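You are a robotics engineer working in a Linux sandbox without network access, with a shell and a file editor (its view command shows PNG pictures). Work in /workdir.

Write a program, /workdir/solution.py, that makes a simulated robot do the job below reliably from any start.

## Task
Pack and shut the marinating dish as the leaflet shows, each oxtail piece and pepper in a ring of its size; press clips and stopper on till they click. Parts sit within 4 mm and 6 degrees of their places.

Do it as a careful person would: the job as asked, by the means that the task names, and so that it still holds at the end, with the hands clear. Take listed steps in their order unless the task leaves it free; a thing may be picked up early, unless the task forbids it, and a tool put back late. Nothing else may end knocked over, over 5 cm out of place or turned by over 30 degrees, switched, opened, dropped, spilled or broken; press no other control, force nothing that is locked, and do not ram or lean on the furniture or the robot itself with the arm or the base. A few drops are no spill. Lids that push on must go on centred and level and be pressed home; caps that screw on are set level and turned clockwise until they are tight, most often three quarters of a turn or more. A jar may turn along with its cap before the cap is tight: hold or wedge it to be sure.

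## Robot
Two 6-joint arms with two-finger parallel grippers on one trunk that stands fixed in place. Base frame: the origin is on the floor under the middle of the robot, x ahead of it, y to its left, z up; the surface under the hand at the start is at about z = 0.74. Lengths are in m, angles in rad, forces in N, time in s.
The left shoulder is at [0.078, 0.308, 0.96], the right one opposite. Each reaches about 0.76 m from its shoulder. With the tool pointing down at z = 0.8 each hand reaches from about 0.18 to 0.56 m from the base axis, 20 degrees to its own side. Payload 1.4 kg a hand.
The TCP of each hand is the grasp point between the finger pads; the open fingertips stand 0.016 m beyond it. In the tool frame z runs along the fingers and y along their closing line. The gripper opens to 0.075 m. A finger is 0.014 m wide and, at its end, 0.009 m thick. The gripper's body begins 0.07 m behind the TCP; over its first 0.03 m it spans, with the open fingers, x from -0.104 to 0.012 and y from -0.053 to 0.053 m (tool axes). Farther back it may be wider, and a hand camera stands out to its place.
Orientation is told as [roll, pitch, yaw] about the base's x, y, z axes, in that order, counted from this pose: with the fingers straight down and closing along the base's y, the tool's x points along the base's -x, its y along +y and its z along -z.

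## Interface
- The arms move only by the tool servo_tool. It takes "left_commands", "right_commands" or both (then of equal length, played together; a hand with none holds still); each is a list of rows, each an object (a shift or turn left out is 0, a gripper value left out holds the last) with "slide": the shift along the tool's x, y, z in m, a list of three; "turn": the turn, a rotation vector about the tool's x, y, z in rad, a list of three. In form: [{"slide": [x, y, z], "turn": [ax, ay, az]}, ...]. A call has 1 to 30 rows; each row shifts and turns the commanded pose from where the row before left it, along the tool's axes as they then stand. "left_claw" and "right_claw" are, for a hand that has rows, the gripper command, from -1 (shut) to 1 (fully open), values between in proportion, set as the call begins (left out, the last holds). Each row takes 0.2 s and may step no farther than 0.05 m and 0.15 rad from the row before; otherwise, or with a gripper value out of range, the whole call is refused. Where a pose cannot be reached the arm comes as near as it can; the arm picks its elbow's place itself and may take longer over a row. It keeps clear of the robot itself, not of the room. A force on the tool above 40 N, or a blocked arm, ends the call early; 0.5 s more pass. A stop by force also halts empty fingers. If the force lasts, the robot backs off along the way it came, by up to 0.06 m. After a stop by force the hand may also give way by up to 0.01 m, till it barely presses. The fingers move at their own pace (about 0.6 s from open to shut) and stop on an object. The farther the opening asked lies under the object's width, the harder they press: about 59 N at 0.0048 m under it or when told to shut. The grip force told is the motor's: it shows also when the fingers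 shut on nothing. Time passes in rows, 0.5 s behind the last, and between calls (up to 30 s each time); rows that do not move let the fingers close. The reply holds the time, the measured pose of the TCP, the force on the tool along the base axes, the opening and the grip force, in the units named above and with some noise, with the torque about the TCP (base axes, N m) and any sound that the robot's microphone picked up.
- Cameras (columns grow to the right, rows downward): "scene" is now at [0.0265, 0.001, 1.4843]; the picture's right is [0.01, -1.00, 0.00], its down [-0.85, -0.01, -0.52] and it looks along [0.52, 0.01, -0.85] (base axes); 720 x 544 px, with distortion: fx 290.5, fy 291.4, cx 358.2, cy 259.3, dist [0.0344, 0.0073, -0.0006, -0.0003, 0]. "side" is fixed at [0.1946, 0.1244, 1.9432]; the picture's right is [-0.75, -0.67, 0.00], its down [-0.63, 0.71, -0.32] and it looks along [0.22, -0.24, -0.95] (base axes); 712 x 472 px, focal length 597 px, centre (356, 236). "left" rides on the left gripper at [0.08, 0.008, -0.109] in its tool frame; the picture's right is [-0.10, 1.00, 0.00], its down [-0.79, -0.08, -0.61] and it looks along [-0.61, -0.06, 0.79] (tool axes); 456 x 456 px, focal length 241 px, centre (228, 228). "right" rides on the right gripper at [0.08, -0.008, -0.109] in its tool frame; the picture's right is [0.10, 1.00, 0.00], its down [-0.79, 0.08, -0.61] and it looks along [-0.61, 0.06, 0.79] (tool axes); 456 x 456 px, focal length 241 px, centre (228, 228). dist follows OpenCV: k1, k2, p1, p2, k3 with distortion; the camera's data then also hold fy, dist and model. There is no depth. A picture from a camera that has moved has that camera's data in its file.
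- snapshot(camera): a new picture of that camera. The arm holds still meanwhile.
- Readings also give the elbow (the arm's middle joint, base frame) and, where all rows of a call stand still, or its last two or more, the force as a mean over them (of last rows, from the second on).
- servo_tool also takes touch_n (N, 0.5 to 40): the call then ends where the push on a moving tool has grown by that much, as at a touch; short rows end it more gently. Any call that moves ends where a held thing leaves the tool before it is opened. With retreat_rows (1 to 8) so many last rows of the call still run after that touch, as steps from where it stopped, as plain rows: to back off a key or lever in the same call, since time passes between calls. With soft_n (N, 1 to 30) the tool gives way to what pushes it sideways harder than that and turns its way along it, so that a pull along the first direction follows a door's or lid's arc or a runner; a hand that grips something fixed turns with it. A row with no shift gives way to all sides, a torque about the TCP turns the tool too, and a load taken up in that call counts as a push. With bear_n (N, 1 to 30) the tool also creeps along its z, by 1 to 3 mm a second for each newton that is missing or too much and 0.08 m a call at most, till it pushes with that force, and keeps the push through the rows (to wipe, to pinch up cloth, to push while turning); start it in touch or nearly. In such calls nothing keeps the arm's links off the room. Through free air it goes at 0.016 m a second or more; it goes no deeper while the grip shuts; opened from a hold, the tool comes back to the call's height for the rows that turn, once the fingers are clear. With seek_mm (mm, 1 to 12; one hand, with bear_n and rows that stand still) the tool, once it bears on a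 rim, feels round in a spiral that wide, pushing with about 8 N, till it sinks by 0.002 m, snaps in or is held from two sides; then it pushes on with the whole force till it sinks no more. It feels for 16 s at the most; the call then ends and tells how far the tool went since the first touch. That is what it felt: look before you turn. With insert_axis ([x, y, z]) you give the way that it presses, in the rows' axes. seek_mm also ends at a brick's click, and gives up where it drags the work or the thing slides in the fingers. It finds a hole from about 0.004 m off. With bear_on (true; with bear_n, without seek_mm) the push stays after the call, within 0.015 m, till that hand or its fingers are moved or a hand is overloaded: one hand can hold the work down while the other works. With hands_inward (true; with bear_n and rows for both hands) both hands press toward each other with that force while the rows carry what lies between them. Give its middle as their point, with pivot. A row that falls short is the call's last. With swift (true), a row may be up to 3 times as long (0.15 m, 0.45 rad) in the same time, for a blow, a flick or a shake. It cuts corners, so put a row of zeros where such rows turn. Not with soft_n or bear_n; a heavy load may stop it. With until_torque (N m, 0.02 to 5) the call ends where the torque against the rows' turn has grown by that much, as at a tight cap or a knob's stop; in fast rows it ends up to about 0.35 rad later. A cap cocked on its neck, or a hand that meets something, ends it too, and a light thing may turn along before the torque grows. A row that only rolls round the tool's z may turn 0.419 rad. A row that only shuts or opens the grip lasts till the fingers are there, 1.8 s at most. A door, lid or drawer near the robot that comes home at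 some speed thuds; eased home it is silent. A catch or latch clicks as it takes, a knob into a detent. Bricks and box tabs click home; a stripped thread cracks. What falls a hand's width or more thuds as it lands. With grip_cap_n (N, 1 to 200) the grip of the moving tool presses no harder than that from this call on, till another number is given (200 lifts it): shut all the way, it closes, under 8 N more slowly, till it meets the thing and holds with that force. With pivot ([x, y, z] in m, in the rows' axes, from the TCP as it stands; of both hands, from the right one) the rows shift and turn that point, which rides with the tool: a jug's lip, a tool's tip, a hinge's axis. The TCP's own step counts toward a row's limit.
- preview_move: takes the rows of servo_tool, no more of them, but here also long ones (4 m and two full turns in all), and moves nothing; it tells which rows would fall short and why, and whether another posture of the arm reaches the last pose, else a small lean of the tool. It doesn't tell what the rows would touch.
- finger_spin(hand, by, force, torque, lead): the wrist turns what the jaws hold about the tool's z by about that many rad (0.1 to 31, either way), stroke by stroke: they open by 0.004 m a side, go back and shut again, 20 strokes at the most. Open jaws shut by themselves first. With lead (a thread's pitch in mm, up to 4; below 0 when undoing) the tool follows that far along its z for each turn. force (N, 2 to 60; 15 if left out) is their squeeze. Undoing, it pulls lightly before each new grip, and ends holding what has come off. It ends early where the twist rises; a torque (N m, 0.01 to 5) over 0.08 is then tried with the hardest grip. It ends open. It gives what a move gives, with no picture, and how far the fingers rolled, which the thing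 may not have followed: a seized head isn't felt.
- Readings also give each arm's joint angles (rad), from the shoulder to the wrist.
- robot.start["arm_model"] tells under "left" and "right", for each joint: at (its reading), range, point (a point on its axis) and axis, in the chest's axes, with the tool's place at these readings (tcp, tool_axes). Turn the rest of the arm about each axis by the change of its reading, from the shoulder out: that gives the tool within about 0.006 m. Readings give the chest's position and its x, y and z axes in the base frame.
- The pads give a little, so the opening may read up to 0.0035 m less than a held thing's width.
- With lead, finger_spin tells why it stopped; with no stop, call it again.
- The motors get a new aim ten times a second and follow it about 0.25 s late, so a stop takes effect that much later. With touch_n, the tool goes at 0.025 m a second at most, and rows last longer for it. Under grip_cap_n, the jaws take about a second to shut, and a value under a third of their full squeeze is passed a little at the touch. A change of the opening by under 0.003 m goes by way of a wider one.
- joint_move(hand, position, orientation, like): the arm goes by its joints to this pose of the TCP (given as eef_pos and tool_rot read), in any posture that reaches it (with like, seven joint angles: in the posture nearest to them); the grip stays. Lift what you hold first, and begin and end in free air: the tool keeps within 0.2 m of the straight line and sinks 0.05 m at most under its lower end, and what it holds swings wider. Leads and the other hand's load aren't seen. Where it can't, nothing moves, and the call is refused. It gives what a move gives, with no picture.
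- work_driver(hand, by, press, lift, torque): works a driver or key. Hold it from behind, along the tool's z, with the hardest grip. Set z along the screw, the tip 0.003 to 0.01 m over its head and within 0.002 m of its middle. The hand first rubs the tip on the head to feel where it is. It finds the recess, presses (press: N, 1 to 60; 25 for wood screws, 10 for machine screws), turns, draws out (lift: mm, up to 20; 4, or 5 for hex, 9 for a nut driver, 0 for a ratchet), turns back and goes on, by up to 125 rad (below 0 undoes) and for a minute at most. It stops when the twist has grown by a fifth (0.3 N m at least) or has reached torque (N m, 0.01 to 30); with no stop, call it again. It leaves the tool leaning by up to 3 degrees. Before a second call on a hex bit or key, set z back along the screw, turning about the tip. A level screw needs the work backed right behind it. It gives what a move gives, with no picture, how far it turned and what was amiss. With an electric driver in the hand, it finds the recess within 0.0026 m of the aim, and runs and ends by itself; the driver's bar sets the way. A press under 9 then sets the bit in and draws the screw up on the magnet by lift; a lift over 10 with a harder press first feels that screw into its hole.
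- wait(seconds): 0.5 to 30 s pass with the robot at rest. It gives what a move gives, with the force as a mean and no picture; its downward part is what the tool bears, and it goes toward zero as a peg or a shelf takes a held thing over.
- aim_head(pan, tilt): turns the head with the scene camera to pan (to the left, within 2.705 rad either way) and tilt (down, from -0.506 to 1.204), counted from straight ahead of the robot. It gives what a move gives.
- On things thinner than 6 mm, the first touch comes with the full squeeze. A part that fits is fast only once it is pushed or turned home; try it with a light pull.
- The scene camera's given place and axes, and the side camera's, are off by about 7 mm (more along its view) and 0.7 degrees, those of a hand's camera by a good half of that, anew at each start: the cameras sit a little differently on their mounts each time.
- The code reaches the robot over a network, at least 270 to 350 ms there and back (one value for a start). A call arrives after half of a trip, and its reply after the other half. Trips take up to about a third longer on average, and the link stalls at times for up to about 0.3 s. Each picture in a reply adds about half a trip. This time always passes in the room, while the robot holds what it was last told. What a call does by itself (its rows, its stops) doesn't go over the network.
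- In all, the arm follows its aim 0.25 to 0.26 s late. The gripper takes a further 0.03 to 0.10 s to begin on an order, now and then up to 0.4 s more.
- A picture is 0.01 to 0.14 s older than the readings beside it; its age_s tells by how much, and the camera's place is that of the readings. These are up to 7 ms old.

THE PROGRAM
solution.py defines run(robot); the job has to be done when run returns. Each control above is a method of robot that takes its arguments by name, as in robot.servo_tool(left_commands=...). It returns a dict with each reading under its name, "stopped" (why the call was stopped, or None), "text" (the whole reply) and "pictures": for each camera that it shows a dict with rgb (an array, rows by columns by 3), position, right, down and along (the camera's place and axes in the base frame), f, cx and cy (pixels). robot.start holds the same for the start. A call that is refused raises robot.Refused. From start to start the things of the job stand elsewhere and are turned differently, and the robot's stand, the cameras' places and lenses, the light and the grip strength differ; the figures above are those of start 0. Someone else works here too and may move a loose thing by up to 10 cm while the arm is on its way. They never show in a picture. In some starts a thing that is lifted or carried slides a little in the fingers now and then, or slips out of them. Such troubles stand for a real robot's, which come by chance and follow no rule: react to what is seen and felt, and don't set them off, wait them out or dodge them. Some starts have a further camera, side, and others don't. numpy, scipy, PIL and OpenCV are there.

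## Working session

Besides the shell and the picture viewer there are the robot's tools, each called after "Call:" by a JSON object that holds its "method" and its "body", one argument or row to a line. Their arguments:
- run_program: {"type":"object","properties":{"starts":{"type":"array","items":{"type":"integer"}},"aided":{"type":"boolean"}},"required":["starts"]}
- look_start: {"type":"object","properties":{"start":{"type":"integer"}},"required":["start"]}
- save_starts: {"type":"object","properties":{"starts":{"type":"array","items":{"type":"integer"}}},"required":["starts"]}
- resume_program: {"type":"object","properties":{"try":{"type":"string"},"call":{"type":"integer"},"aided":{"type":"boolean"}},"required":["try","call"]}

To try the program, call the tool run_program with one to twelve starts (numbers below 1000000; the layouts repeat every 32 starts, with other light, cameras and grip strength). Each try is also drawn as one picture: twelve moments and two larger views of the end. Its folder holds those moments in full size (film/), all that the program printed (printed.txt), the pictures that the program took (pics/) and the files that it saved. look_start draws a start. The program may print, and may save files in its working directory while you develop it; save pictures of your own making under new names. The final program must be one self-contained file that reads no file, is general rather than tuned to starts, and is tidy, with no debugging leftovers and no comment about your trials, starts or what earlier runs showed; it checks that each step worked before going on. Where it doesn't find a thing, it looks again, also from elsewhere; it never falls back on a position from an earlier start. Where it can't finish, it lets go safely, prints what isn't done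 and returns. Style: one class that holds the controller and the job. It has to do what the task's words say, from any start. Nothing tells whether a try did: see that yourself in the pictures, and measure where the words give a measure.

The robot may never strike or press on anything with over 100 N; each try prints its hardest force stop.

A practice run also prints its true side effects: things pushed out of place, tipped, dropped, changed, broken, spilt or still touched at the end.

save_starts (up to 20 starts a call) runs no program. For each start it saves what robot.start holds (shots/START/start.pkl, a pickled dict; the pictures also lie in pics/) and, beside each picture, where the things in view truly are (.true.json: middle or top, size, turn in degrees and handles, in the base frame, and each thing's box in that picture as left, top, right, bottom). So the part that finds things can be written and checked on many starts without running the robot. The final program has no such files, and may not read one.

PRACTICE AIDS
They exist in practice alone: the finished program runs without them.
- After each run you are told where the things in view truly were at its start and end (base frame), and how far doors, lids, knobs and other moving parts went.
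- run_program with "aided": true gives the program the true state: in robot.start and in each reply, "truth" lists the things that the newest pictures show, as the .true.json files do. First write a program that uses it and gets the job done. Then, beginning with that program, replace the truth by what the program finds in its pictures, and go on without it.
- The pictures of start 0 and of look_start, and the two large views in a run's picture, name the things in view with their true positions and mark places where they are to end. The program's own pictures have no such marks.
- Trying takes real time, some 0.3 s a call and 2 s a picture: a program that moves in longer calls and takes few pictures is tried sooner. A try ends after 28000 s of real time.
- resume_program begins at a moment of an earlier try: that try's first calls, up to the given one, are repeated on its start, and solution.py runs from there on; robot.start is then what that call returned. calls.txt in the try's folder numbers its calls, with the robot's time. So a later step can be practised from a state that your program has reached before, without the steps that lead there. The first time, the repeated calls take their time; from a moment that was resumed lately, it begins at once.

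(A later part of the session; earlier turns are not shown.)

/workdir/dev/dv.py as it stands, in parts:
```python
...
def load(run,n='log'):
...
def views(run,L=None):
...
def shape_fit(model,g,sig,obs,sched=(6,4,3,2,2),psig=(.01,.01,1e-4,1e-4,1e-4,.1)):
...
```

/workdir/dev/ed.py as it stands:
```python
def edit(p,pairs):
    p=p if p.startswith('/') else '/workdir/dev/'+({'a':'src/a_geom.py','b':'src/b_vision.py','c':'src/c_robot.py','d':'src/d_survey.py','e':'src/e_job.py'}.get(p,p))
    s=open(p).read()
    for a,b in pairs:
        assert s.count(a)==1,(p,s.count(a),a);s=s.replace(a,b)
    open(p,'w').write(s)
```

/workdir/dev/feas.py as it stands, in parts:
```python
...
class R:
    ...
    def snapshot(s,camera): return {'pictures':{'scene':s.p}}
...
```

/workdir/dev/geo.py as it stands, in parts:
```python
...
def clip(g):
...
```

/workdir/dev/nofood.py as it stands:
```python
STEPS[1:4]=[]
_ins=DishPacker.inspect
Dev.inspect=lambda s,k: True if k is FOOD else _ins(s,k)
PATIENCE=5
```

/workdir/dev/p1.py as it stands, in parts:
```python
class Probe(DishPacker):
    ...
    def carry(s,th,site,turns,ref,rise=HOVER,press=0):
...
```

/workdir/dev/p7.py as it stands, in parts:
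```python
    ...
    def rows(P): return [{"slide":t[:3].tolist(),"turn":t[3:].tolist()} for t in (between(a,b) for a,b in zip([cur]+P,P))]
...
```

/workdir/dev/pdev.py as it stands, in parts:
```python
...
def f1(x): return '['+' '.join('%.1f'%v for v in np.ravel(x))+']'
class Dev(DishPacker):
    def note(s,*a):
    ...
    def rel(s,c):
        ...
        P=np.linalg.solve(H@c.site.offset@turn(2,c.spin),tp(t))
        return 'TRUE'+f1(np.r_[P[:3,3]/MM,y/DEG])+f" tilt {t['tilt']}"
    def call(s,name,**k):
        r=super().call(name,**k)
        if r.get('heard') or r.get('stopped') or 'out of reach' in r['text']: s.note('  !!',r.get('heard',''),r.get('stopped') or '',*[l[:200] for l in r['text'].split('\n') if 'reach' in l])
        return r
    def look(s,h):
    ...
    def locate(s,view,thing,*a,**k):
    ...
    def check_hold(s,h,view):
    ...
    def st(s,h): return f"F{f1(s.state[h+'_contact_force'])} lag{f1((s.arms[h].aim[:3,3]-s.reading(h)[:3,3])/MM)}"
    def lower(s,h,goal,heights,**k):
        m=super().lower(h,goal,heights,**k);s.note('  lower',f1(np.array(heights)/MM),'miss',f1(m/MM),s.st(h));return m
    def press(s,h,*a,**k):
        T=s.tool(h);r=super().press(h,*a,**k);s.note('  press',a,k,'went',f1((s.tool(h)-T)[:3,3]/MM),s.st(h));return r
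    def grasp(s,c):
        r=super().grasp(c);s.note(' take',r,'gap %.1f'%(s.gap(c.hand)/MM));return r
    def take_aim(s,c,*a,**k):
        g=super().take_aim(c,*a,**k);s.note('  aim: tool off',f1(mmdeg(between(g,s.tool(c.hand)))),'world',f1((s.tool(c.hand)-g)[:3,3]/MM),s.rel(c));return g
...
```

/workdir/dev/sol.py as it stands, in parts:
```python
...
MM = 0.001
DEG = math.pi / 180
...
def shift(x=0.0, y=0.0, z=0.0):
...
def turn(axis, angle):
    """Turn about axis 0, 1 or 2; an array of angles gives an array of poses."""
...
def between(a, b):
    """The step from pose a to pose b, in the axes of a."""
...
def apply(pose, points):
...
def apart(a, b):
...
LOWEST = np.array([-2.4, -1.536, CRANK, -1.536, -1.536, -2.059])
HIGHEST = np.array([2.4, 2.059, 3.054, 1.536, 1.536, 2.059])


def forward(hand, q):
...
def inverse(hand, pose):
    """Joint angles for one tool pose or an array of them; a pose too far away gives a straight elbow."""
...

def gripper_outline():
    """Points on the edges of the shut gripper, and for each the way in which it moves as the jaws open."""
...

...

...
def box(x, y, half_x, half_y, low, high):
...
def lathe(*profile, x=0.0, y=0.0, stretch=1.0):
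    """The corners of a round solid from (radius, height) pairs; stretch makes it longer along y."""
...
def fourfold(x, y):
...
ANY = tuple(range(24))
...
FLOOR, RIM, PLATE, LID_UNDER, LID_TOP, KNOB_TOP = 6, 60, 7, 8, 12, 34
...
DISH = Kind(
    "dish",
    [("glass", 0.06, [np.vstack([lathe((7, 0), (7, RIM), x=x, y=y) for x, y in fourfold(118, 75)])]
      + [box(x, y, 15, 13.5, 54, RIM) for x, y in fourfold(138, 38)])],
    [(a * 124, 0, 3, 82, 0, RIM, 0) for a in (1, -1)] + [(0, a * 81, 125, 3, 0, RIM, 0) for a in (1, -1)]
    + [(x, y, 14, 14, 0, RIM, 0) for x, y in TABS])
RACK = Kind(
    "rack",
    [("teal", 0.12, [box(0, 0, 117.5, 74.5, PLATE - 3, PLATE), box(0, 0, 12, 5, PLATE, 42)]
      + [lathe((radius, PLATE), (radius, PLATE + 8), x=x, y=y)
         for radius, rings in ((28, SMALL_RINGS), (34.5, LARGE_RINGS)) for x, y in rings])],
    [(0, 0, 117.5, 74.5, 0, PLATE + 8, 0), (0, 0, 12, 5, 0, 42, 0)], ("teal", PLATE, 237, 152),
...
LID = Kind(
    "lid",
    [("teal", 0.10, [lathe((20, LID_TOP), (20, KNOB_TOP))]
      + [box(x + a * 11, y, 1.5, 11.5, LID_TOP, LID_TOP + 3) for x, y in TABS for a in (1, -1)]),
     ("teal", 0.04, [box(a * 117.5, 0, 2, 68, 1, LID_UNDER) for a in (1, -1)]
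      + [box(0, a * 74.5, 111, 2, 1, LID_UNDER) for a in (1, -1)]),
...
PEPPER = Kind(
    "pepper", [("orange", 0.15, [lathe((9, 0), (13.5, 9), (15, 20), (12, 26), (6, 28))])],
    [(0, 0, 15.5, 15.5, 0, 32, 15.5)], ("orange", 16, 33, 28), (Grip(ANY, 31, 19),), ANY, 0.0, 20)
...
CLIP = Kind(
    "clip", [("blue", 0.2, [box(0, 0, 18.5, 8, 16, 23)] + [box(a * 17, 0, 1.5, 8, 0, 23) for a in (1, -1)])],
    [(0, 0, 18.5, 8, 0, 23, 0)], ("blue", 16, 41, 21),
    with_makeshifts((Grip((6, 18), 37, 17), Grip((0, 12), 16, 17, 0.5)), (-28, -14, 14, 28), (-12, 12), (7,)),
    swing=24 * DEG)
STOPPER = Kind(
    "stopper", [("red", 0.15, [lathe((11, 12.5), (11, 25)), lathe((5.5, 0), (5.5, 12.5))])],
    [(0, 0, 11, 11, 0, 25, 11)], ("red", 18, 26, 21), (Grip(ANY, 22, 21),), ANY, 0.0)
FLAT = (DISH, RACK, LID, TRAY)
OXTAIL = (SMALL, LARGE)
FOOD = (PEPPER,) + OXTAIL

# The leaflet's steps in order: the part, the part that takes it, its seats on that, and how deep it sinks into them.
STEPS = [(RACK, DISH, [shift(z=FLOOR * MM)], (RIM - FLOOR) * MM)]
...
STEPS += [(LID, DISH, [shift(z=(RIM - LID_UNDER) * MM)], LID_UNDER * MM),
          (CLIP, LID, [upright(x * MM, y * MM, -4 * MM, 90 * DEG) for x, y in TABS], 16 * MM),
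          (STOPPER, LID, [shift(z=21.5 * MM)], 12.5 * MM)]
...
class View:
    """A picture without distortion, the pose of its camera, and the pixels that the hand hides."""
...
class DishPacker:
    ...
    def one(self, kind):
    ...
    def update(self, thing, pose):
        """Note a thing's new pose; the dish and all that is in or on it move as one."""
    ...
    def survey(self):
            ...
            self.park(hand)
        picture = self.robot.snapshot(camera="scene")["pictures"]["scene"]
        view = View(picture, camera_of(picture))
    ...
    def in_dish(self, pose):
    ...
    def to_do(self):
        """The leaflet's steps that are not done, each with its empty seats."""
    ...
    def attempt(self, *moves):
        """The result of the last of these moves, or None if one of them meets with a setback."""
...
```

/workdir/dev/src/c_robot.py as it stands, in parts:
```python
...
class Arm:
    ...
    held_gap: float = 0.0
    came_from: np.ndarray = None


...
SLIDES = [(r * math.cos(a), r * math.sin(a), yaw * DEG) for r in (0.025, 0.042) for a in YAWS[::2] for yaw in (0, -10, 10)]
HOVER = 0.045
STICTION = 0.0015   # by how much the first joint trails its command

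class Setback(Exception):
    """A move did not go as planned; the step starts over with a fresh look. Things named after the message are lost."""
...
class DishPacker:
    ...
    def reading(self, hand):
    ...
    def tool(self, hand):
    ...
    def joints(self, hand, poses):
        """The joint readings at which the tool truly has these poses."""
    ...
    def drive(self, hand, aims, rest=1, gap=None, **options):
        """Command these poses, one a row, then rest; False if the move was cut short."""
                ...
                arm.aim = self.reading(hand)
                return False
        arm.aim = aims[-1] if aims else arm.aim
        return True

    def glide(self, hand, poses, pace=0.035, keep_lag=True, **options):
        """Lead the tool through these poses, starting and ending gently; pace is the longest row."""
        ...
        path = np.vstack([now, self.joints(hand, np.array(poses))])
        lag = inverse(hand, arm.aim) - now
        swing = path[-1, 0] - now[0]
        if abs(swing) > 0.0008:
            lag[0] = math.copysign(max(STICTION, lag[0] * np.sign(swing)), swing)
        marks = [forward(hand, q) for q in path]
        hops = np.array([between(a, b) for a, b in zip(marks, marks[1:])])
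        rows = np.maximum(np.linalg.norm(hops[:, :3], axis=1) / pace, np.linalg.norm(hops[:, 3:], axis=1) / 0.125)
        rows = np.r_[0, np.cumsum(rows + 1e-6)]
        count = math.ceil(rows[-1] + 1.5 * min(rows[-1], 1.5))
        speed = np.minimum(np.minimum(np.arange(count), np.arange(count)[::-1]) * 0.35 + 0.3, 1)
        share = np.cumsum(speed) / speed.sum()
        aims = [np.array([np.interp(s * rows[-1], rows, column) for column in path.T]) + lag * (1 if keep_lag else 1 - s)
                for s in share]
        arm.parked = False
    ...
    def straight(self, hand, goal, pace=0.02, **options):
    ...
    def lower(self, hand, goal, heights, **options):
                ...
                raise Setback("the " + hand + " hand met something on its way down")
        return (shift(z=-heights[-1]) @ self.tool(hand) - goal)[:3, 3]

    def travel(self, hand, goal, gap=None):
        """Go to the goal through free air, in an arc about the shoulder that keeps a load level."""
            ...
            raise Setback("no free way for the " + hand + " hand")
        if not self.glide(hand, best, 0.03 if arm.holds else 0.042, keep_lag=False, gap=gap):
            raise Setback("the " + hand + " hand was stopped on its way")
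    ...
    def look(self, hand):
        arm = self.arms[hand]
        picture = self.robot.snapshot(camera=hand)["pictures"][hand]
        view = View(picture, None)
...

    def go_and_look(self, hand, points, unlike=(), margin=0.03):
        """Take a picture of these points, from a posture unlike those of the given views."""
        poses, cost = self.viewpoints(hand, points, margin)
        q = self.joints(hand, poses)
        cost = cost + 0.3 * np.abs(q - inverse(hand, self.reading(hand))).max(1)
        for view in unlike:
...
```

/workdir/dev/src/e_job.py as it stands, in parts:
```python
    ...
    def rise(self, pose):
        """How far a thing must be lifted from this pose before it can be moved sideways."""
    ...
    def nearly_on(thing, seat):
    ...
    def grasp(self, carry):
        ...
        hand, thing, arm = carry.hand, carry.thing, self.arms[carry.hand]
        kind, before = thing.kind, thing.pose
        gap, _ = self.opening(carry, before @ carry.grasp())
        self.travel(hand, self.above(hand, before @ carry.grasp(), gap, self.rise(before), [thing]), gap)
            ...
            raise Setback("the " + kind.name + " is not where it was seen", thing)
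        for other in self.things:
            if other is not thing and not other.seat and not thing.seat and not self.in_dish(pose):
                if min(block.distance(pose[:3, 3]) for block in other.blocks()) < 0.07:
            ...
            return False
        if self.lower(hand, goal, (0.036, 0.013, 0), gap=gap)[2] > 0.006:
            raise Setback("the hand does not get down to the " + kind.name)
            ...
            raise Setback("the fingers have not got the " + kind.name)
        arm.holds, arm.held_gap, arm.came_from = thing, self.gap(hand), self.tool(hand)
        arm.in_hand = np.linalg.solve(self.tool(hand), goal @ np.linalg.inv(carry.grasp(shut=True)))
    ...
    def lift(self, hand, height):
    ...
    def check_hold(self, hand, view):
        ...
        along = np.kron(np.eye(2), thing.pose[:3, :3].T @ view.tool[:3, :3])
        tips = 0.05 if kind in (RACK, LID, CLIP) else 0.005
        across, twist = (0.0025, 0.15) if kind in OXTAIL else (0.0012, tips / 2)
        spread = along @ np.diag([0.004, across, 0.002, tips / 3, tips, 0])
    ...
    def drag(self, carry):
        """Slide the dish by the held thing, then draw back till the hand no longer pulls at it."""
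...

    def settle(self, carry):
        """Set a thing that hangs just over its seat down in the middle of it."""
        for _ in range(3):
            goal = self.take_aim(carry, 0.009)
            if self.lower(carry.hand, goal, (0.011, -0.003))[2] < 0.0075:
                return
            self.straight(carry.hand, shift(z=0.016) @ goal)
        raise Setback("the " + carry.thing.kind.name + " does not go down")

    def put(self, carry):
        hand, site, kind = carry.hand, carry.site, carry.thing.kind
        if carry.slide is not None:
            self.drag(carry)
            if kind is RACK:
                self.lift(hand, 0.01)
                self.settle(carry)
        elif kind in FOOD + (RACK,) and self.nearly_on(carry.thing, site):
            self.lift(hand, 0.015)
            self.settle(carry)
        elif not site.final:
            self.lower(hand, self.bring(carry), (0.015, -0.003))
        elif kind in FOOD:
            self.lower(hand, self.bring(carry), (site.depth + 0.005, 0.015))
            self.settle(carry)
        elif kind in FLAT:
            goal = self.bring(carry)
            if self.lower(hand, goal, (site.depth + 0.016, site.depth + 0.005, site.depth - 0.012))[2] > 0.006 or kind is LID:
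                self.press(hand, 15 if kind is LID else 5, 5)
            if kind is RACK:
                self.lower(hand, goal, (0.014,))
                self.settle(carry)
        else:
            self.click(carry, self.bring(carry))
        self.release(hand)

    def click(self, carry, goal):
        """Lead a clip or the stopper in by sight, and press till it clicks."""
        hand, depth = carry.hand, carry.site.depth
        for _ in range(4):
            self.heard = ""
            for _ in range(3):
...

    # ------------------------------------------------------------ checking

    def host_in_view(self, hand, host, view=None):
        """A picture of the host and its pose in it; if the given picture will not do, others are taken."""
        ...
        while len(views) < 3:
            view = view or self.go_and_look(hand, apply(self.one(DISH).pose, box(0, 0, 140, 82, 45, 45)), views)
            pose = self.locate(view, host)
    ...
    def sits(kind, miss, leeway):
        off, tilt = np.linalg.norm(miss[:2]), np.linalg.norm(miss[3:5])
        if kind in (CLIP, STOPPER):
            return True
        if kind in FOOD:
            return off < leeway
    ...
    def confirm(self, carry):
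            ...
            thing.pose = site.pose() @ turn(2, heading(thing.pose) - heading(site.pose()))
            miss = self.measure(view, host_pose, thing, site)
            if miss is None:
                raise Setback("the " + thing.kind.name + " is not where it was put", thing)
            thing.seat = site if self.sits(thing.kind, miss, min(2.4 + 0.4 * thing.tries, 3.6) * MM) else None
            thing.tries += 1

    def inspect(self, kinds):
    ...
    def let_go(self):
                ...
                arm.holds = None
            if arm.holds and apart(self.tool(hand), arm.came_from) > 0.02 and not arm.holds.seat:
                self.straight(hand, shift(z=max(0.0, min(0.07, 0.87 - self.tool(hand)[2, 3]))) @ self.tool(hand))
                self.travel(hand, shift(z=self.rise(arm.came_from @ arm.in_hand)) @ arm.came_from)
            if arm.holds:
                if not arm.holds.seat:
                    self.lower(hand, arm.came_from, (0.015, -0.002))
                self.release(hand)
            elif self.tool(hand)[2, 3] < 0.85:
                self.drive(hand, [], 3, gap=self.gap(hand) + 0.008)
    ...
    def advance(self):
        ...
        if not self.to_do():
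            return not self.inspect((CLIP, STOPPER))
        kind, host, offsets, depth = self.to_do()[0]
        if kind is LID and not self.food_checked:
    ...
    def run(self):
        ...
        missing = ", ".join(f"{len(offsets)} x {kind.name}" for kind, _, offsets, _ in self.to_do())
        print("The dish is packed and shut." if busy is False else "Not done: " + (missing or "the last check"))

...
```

View /workdir/dev/img/m.png

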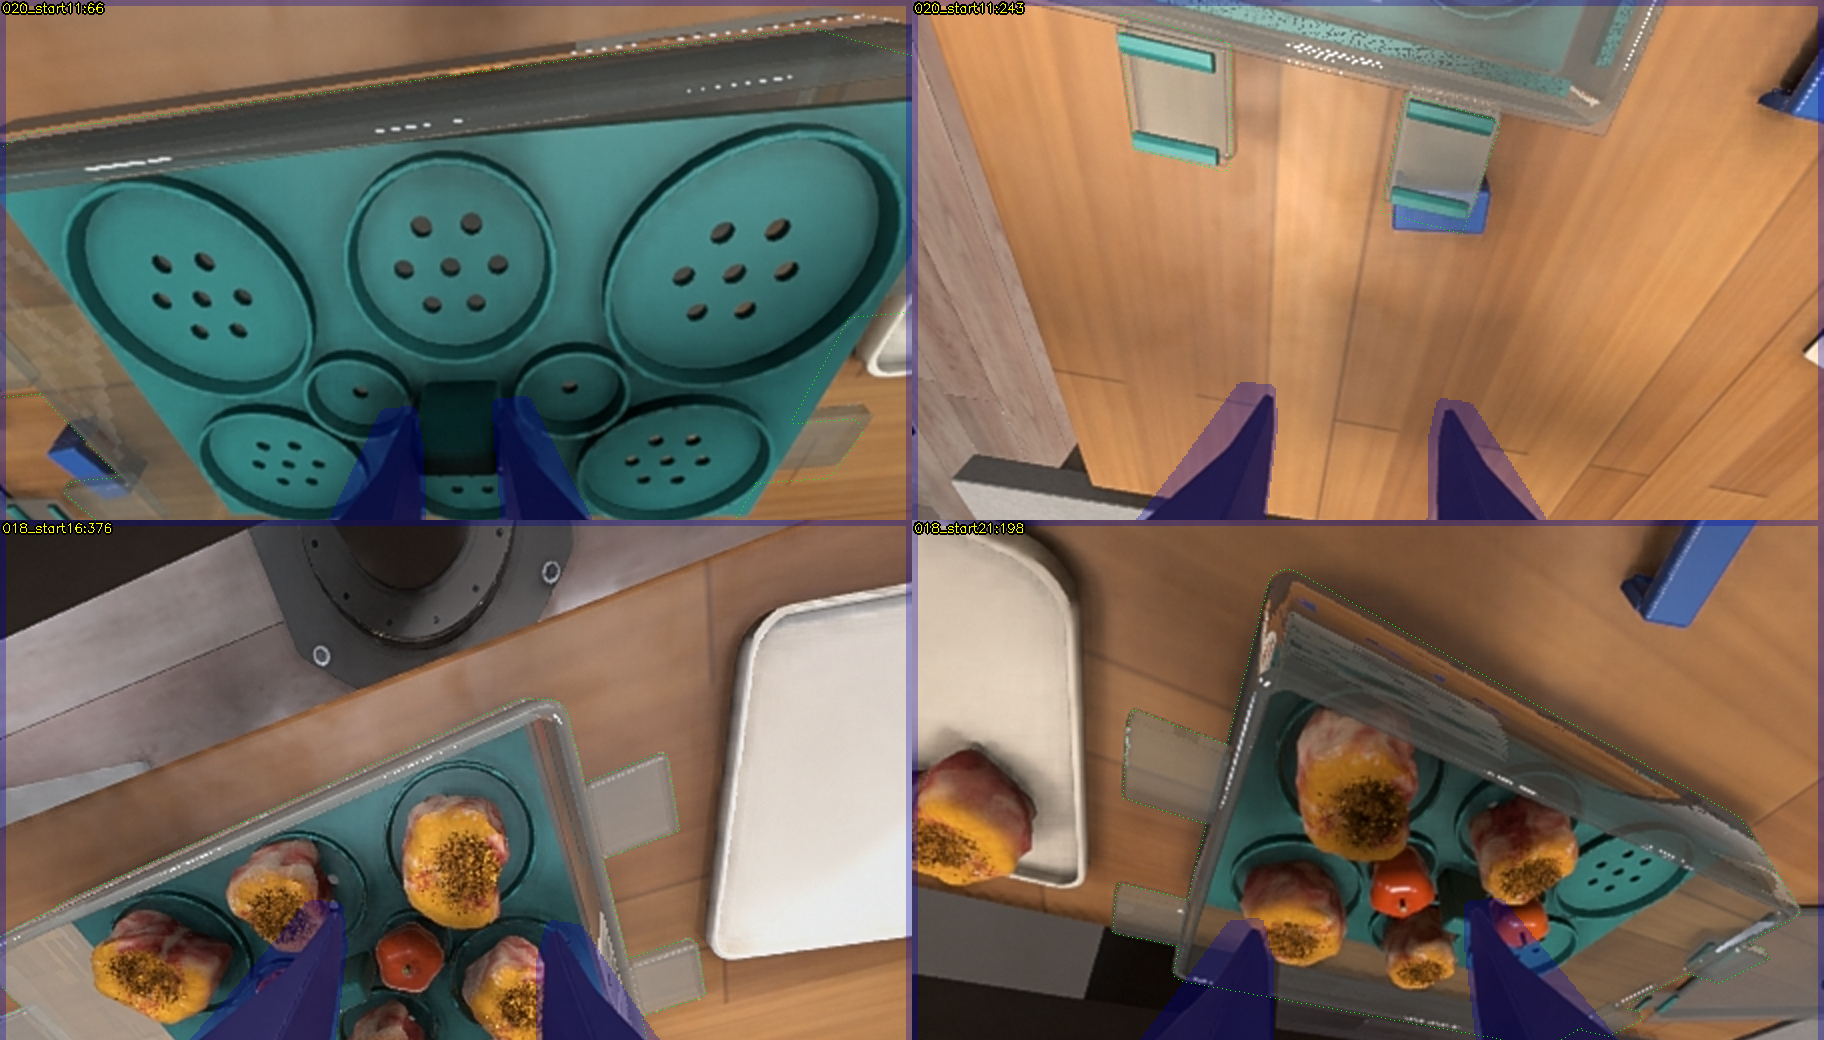

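```bash
cd /workdir/dev; cat > d2.py <<'E'
from dv import *
O=pickle.load(open('dishobs.pkl','rb'));obs=[]
for o in O:
    v=View(dict(rgb=o[2],f=o[3],cx=o[4][0]+.5,cy=o[4][1]+.5),o[5]);v.hidden=o[6]
    c=apply(np.linalg.inv(o[7]),o[5][:3,3])
    if o[1] not in (66,243,206,226): obs.append([o[7],[v]]);print(o[0],o[1],(c/MM).round(0),end=';')
def model(g): return [("glass",.06,[np.vstack([lathe((g[0],g[1]),(7,RIM-3),(g[6],RIM),x=x,y=y) for x,y in fourfold(g[2],g[3])])]+[box(x,y,g[4],g[5],54,RIM) for x,y in fourfold(138,38)])]
print()
shape_fit(model,[7,0,118,75,15,13.5,6.5],np.array([4,3,.2,1,1,1,2]),obs,psig=(.01,.01,.002,.01,.01,.1),sched=(6,4,3,2))
E
time python d2.py
```

```text
020_start11 76 [ 76. 173. 269.];020_start11 120 [-89.  93. 261.];020_start11 141 [-86. 161. 342.];020_start16 81 [ 76.  89. 259.];018_start16 44 [ 96.  27. 405.];018_start16 337 [100.  95. 235.];018_start16 354 [ 92.  97. 236.];018_start16 365 [ 92.  95. 236.];018_start16 376 [ 92.  93. 236.];018_start16 386 [ 91.  95. 237.];018_start21 40 [ 74.  99. 396.];018_start21 98 [307.  48. 169.];018_start21 168 [  96. -110.  230.];018_start21 185 [ 101. -112.  231.];018_start21 198 [ 133. -145.  190.];018_start21 200 [ 110. -103.  229.];018_start21 213 [122. -95. 235.];018_start21 244 [ 152. -116.  202.];018_start21 265 [-132.   78.  239.];018_start21 284 [ 144. -121.  202.];018_start21 291 [-148.  -40.  235.];018_start21 311 [-96. -96. 242.];
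g [  7.1   1.9 117.8  74.8  14.8  13.5   6.9] med 0.25 4847
real	0m30.066s
user	0m36.859s
sys	0m0.488s
```

```bash
cd /workdir/dev; cp -r src src_v2; python - <<'E'
from ed import edit
import re
edit('a',[('''HIGHEST = np.array([2.4, 2.059, 3.054, 1.536, 1.536, 2.059])
''','''HIGHEST = np.array([2.4, 2.059, 3.054, 1.536, 1.536, 2.059])
STIFFNESS = np.array([80.0, 80.0, 80.0, 10.0, 10.0, 10.0])      # N m a radian
'''),
('''def gripper_outline():''','''def give(hand, q):
    """By how much the joints' aims must lead for each newton that the tool is to push along x, y and z."""
    slopes = np.array([(forward(hand, q + 1e-5 * axis) - forward(hand, q))[:3, 3] / 1e-5 for axis in np.eye(6)])
    return slopes / STIFFNESS[:, None]


def gripper_outline():''')])
edit('b',[("lathe((7, 0), (7, RIM), x=x","lathe((7, 1.5), (7, RIM), x=x"),("-4 * MM, 90 * DEG","-6 * MM, 90 * DEG"),
("FOOD = (PEPPER,) + OXTAIL\n","FOOD = (PEPPER,) + OXTAIL\nCLICKING = (CLIP, STOPPER)\n")])
edit('c',[("    came_from: np.ndarray = None\n","    came_from: np.ndarray = None    # where the held thing stood\n"),
("def glide(self, hand, poses, pace=0.035, keep_lag=True, **options):","def lag(self, hand):\n        return inverse(hand, self.arms[hand].aim) - inverse(hand, self.reading(hand))\n\n    def glide(self, hand, poses, pace=0.035, end_lag=None, **options):"),
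('''        lag = inverse(hand, arm.aim) - now
        swing = path[-1, 0] - now[0]
        if abs(swing) > 0.0008:
            lag[0] = math.copysign(max(STICTION, lag[0] * np.sign(swing)), swing)
''','''        lag = self.lag(hand)
        swing = path[-1, 0] - now[0]
        if abs(swing) > 0.0008 and end_lag is None:
            lag[0] = math.copysign(max(STICTION, lag[0] * np.sign(swing)), swing)
        change = 0 if end_lag is None else end_lag - lag
'''),
('''        rows = np.r_[0, np.cumsum(rows + 1e-6)]
        count = math.ceil(rows[-1] + 1.5 * min(rows[-1], 1.5))
''','''        rows = np.r_[0, np.cumsum(rows + 1e-6)]
        count = math.ceil(rows[-1] + 1.5 * min(rows[-1], 1.5) + np.abs(change).sum() / 0.05)
'''),
("+ lag * (1 if keep_lag else 1 - s)\n                for s in share]","+ lag + change * s\n                for s in share]"),
("keep_lag=False, gap=gap","end_lag=0, gap=gap"),
('''        return (shift(z=-heights[-1]) @ self.tool(hand) - goal)[:3, 3]
''','''        return self.height(hand, goal)

    def height(self, hand, goal):
        return self.tool(hand)[2, 3] - goal[2, 3]

    def push(self, hand, goal, lag, force, sway=0.0):
        """Bear down on what the tool has met over the goal, while a sideways force goes once round; then let up."""
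        q = self.joints(hand, shift(z=self.height(hand, goal)) @ goal)
        start, forces = inverse(hand, self.arms[hand].aim), [(0, 0, -force)]
        if sway:
            forces = [(sway * math.cos(a), sway * math.sin(a), -force) for a in np.arange(13) * 36 * DEG] + forces
        aims = q + lag + np.array(forces) @ give(hand, q).T
        aims = np.vstack([np.linspace(start, aims[0], 3 + int(np.abs(aims[0] - start).sum() / 0.07))[1:], aims[1:]])
        self.drive(hand, [forward(hand, aim) for aim in aims], 2)
        self.glide(hand, [self.tool(hand)], end_lag=lag)
        return self.height(hand, goal)
'''),
('''        picture = self.robot.snapshot(camera=hand)["pictures"][hand]''','''        picture = self.call("snapshot", camera=hand)["pictures"][hand]'''),
('''    def go_and_look(self, hand, points, unlike=(), margin=0.03):
        """Take a picture of these points, from a posture unlike those of the given views."""''','''    def go_and_look(self, hand, points, unlike=(), margin=0.03, near=None):
        """Take a picture of these points, from a posture unlike those of the given views and near the given pose."""'''),
("cost = cost + 0.3 * np.abs(q - inverse(hand, self.reading(hand))).max(1)","cost = cost + (0.3 if near is None else 1.0) * np.abs(q - self.joints(hand, self.tool(hand) if near is None else near)).max(1)"),
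("HOVER = 0.045\n","NUDGES = np.array([(0, 0), (0, 0), (1, 2), (-1, -2), (-1.5, 3.5), (1.5, -3.5)]) * MM     # tried in turn round a seat\nHOVER = 0.045\n"),
])
edit('d',[('self.robot.snapshot(camera="scene")','self.call("snapshot", camera="scene")')])
s=open('src/e_job.py').read()
def cut(a,b,new):
    global s
    i=s.index('    def '+a+'(');j=s.index(b if b.startswith('    #') else '    def '+b+'(');s=s[:i]+new+s[j:]
cut('take_aim','drag','''    def take_aim(self, carry, span=0.024):
        """Look at the held thing and at its host; return the tool's pose that has the thing on its site."""
        hand, host, arm = carry.hand, carry.site.host, self.arms[carry.hand]
        view = self.look(hand)
        self.check_hold(hand, view)
        site = carry.site.pose()
        if host and carry.thing.kind is not RACK:       # the rack hides the dish, which was looked at before
            pose = self.locate(view, host, span)
            if pose is None:
                raise Setback("the " + host.kind.name + " is not where it was seen")
            self.update(host, pose)
            site = shift(*(pose @ carry.site.offset - carry.site.pose())[:3, 3]) @ carry.site.pose()
        if carry.thing.kind.turns == ANY:
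            return shift(*(site - view.tool @ arm.in_hand)[:3, 3]) @ view.tool
        return site @ turn(2, carry.spin) @ np.linalg.inv(arm.in_hand)

    def release(self, hand):
        arm = self.arms[hand]
        thing, arm.holds = arm.holds, None
        thing.pose = self.tool(hand) @ arm.in_hand
        self.drive(hand, [], 3, gap=arm.held_gap + 0.011)
        self.straight(hand, shift(z=self.rise(thing.pose)) @ self.tool(hand), end_lag=0)

    def bring(self, carry):
        """Lift the thing and carry it to over its site; return the tool's pose that has it on the site."""
        hand, site, arm = carry.hand, carry.site.pose(), self.arms[carry.hand]
        self.lift(hand, self.rise(carry.thing.pose) + 0.005)
        self.travel(hand, shift(z=self.rise(site) + 0.004) @ site @ turn(2, carry.spin) @ np.linalg.inv(arm.in_hand))
        return self.take_aim(carry)

''')
cut('settle','    # ------------------------------------------------------------ checking','''    def settle(self, carry):
        """Set a thing that hangs just over its seat down in the middle of it."""
        for _ in range(3):
            goal = self.take_aim(carry, 0.009)
            if self.lower(carry.hand, goal, (0.011, -0.003)) < 0.0045:
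                return
            self.straight(carry.hand, shift(z=0.018) @ goal)
        raise Setback("the " + carry.thing.kind.name + " does not go down")

    def insert(self, carry, goal):
        """Lead the rack or the lid past the dish's rim, swaying it where it catches, and press the lid home."""
        hand, depth, lid = carry.hand, carry.site.depth, carry.thing.kind is LID
        self.lower(hand, goal, (depth + 0.018, depth + 0.007))
        lag = self.lag(hand)
        height = self.lower(hand, goal, (depth - 0.011,))
        for sway in (2, 3, 4, 5):
            if height > depth - (0.007 if lid else 0.005) or lid and sway == 2:
                height = self.push(hand, goal, lag, 3, sway)
        if lid:
            height = self.push(hand, goal, lag, 12)
        if height > depth - 0.004:
            raise Setback("the " + carry.thing.kind.name + " does not go in")
        if not lid:
            self.lower(hand, goal, (0.028, 0.016))
            self.settle(carry)

    def click(self, carry, goal):
        """Lead a clip or the stopper in by sight, and press till it clicks."""
        hand, depth, self.heard = carry.hand, carry.site.depth, ""

        def aim(nudge):
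            return shift(*carry.site.pose()[:3, :2] @ nudge) @ self.take_aim(carry, 0.009)

        for nudge in NUDGES:
            self.lower(hand, goal, (depth + 0.015, depth + 0.006))
            goal = aim(nudge)
            if apart(goal, self.tool(hand)) > 0.0015:
                self.lower(hand, goal, (depth + 0.003,))
            lag = self.lag(hand)
            if self.lower(hand, goal, (depth - 0.008,)) < depth - 0.003 and "snap" not in self.heard:
                goal = aim(nudge)
                self.lower(hand, goal, (-0.003,))
                for force, sway in ((4, 0), (3, 2), (3, 3.5), (12, 0)):
                    if "snap" not in self.heard:
                        self.push(hand, goal, lag, force, sway)
            if "snap" in self.heard:
                return self.glide(hand, [self.tool(hand)], end_lag=lag)
            self.straight(hand, shift(z=depth + 0.022) @ goal, 0.01, end_lag=lag)
        raise Setback("the " + carry.thing.kind.name + " does not click")

    def put(self, carry):
        hand, site, kind = carry.hand, carry.site, carry.thing.kind
        if carry.slide is not None:
            self.drag(carry)
        elif kind in FOOD + (RACK,) and self.nearly_on(carry.thing, site):
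            self.lift(hand, 0.018)
            self.settle(carry)
        elif not site.final:
            self.lower(hand, self.bring(carry), (0.015, -0.003))
        elif kind in FOOD:
            self.lower(hand, self.bring(carry), (site.depth + 0.005, 0.015))
            self.settle(carry)
        else:
            (self.insert if kind in FLAT else self.click)(carry, self.bring(carry))
        self.release(hand)

''')
open('src/e_job.py','w').write(s)
edit('e',[("if self.lower(hand, goal, (0.036, 0.013, 0), gap=gap)[2] > 0.006:","if self.lower(hand, goal, (0.036, 0.013, 0), gap=gap) > 0.006:"),
("arm.holds, arm.held_gap, arm.came_from = thing, self.gap(hand), self.tool(hand)","arm.holds, arm.held_gap, arm.came_from = thing, self.gap(hand), thing.pose"),
('''        kind, before = thing.kind, thing.pose
        gap, _ =''','''        if thing.kind in FLAT and carry.site.host and not self.in_dish(thing.pose):
            self.host_in_view(hand, carry.site.host, near=carry.site.pose() @ turn(2, carry.spin) @ carry.grasp())
        kind, before = thing.kind, thing.pose
        gap, _ ='''),
('''        for other in self.things:
            if other is not thing and not other.seat and not thing.seat''','''        if kind is RACK and self.in_dish(before) and not thing.seat:
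            self.update(self.one(DISH), thing.pose @ np.linalg.solve(before, self.one(DISH).pose))
        for other in self.things:
            if other is not thing and not other.seat and not thing.seat'''),
("tips = 0.05 if kind in (RACK, LID, CLIP) else 0.005","tips = 0.05 if kind in FLAT else 0.005"),
("across, twist = (0.0025, 0.15) if kind in OXTAIL else (0.0012, tips / 2)","across, twist = (0.0025, 0.15) if kind in OXTAIL else (0.0012, 0.025 if kind in FLAT else 0.006)"),
("def host_in_view(self, hand, host, view=None):","def host_in_view(self, hand, host, view=None, near=None):"),
("box(0, 0, 140, 82, 45, 45)), views)","box(0, 0, 140, 82, 45, 45)), views, near=near)"),
('''        if kind in (CLIP, STOPPER):
            return True
''','''        if kind in CLICKING:
            return off < 0.006 and miss[2] < 0.007
'''),
('''            miss = self.measure(view, host_pose, thing, site)
            if miss is None:
''','''            miss = self.measure(view, host_pose, thing, site)
            if miss is None and thing.kind in CLICKING:     # its click is proof enough
                miss = np.zeros(6)
            if miss is None:
'''),
('''            if arm.holds and apart(self.tool(hand), arm.came_from) > 0.02 and not arm.holds.seat:
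                self.straight(hand, shift(z=max(0.0, min(0.07, 0.87 - self.tool(hand)[2, 3]))) @ self.tool(hand))
                self.travel(hand, shift(z=self.rise(arm.came_from @ arm.in_hand)) @ arm.came_from)
            if arm.holds:
                if not arm.holds.seat:
                    self.lower(hand, arm.came_from, (0.015, -0.002))
                self.release(hand)
''','''            if thing := arm.holds:
                back = arm.came_from @ np.linalg.inv(arm.in_hand)
                if apart(self.tool(hand), back) > 0.02 and not thing.seat:
                    self.straight(hand, shift(z=np.clip(0.87 - self.tool(hand)[2, 3], 0, 0.07)) @ self.tool(hand), end_lag=0)
                    self.travel(hand, shift(z=self.rise(arm.came_from)) @ back)
                if not thing.seat:
                    self.lower(hand, back, (0.015, -0.002))
                self.release(hand)
                thing.pose = thing.pose if thing.seat else arm.came_from
'''),
("            return not self.inspect((CLIP, STOPPER))\n","            return False\n"),
("""        print("The dish is packed and shut." if busy is False else "Not done: " + (missing or "the last check"))""","""        print("Not done: " + missing if missing else "The dish is packed and shut.")"""),
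])
edit('pdev.py',[("m=super().lower(h,goal,heights,**k);s.note('  lower',f1(np.array(heights)/MM),'miss',f1(m/MM),s.st(h));return m","m=super().lower(h,goal,heights,**k);s.note('  lower',f1(np.array(heights)/MM),'at',f1((s.tool(h)-goal)[:3,3]/MM),s.st(h));return m"),
("""    def press(s,h,*a,**k):
        T=s.tool(h);r=super().press(h,*a,**k);s.note('  press',a,k,'went',f1((s.tool(h)-T)[:3,3]/MM),s.st(h));return r""","""    def push(s,h,goal,lag,*a,**k):
        r=super().push(h,goal,lag,*a,**k);s.note('  push',a,'at',f1((s.tool(h)-goal)[:3,3]/MM),f1(mmdeg(between(goal,s.tool(h)))[3:]),s.st(h));return r"""),
("or 'out of reach' in r['text']: s.note","or 'out of reach' in r['text'] or 'would meet' in r['text']: s.note"),("if 'reach' in l]","if 'reach' in l or 'would meet' in l]"),
("+f\" tilt {t['tilt']}\"","+f\" tilt {t['tilt']}\"+(' EST'+f1(np.linalg.solve(c.site.pose()@turn(2,c.spin),c.thing.pose)[:3,3]/MM))")])
E
grep -n "keep_lag\|peek\|\.press" src/[a-e]*; grep -n "def call" -A12 src/c_robot.py; python - <<'E'
import pickle
L=pickle.load(open('/workdir/runs/021_start11/log.pkl','rb'));print(L[143][2].keys(), L[143][2]['text'])
E
```

```text
121:    def call(self, name, **arguments):
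122-        reply = getattr(self.robot, name)(**arguments)
123-        self.state.update(reply)
124-        self.heard += str(reply.get("heard", ""))
125-        for hand, arm in self.arms.items():
126-            swing = inverse(hand, self.reading(hand))[0]
127-            if abs(swing - arm.swing) > 0.0003:
128-                arm.slack, arm.swing = np.clip(arm.slack - (swing - arm.swing) / USUAL_ERRORS[18], -1, 1), swing
129-        return reply
130-
131-    def reading(self, hand):
132-        roll, pitch, yaw = self.state[hand + "_tool_rot"]
133-        return upright(*self.state[hand + "_eef_pos"], yaw) @ turn(1, pitch) @ turn(0, roll) @ DOWN
dict_keys(['stopped', 'text', 'taken', 'truth', 'pictures']) taken
```

```bash
cd /workdir/dev; cat > p11.py <<'E'
def probe(s):
    h='right';s.call('joint_move',hand=h,position=list(s.state[h+'_eef_pos']),orientation=list(s.state[h+'_tool_rot']),like=list(s.state[h+'_joint angles']));s.arms[h].aim=s.reading(h)
    for i in range(7):
        if s.to_do(): s.attempt(s.advance) or s.attempt(s.let_go,s.survey)
Dev.probe=probe
E
python build.py nofood.py p11.py 020_start11:141; python -m pyflakes sol.py 2>/dev/null | head
```

```text
(no output)
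```

Call:
{"method": "resume_program", "body": {
  "try": "020_start11",
  "call": 141,
  "aided": true
}}

```text
start 11: the program ran to its end; ended at 805 s after 231 calls; force stops 0; side effects: none; picture: runs/022_start11/film.png
truly, at the start (base frame, m): marinating dish middle [0.355, -0.1, 0.77], turned -90.0 degrees; marinating rack middle [0.526, 0.239, 0.761], turned -92.0 degrees; large curried oxtail piece middle [0.361, 0.277, 0.761], turned -69.0 degrees; large curried oxtail piece middle [0.373, 0.405, 0.757], turned 177.0 degrees; large curried oxtail piece middle [0.287, 0.14, 0.761], turned 105.0 degrees; large curried oxtail piece middle [0.289, 0.23, 0.761], turned -1.0 degrees; small curried oxtail piece middle [0.218, 0.014, 0.757], turned 164.0 degrees; small curried oxtail piece middle [0.364, 0.126, 0.761], turned -2.0 degrees; scotch bonnet pepper middle [0.539, 0.034, 0.756], turned -65.0 degrees; scotch bonnet pepper middle [0.507, -0.069, 0.756], turned 67.0 degrees; marinating lid middle [0.396, -0.476, 0.757], turned -98.0 degrees; lid clip middle [0.514, -0.215, 0.751], turned -179.0 degrees; lid clip middle [0.487, -0.158, 0.751], turned -92.0 degrees; lid clip middle [0.566, -0.196, 0.751], turned 146.0 degrees; lid clip middle [0.41, -0.28, 0.751], turned 98.0 degrees; vent stopper middle [0.544, -0.148, 0.752], turned 170.0 degrees
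truly, at the end (base frame, m): marinating dish middle [0.355, -0.101, 0.77], turned -90.0 degrees; marinating rack middle [0.357, -0.103, 0.767], turned -90.0 degrees; large curried oxtail piece middle [0.361, 0.277, 0.761], turned -69.0 degrees; large curried oxtail piece middle [0.373, 0.405, 0.757], turned 177.0 degrees; large curried oxtail piece middle [0.287, 0.14, 0.761], turned 105.0 degrees; large curried oxtail piece middle [0.289, 0.23, 0.761], turned -1.0 degrees; small curried oxtail piece middle [0.218, 0.014, 0.757], turned 164.0 degrees; small curried oxtail piece middle [0.364, 0.126, 0.761], turned -2.0 degrees; scotch bonnet pepper middle [0.539, 0.034, 0.756], turned -65.0 degrees; scotch bonnet pepper middle [0.507, -0.069, 0.756], turned 67.0 degrees; marinating lid middle [0.355, -0.101, 0.81], turned -90.0 degrees; lid clip middle [0.316, 0.069, 0.748], turned -74.0 degrees; lid clip middle [0.318, -0.24, 0.798], turned -90.0 degrees; lid clip middle [0.393, 0.038, 0.799], turned -91.0 degrees; lid clip middle [0.393, -0.239, 0.798], turned -90.0 degrees; vent stopper middle [0.544, -0.148, 0.752], turned 170.0 degrees
Setback: the lid is not where it was seen
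Setback: the lid is not where it was seen
Setback: the clip does not click
```

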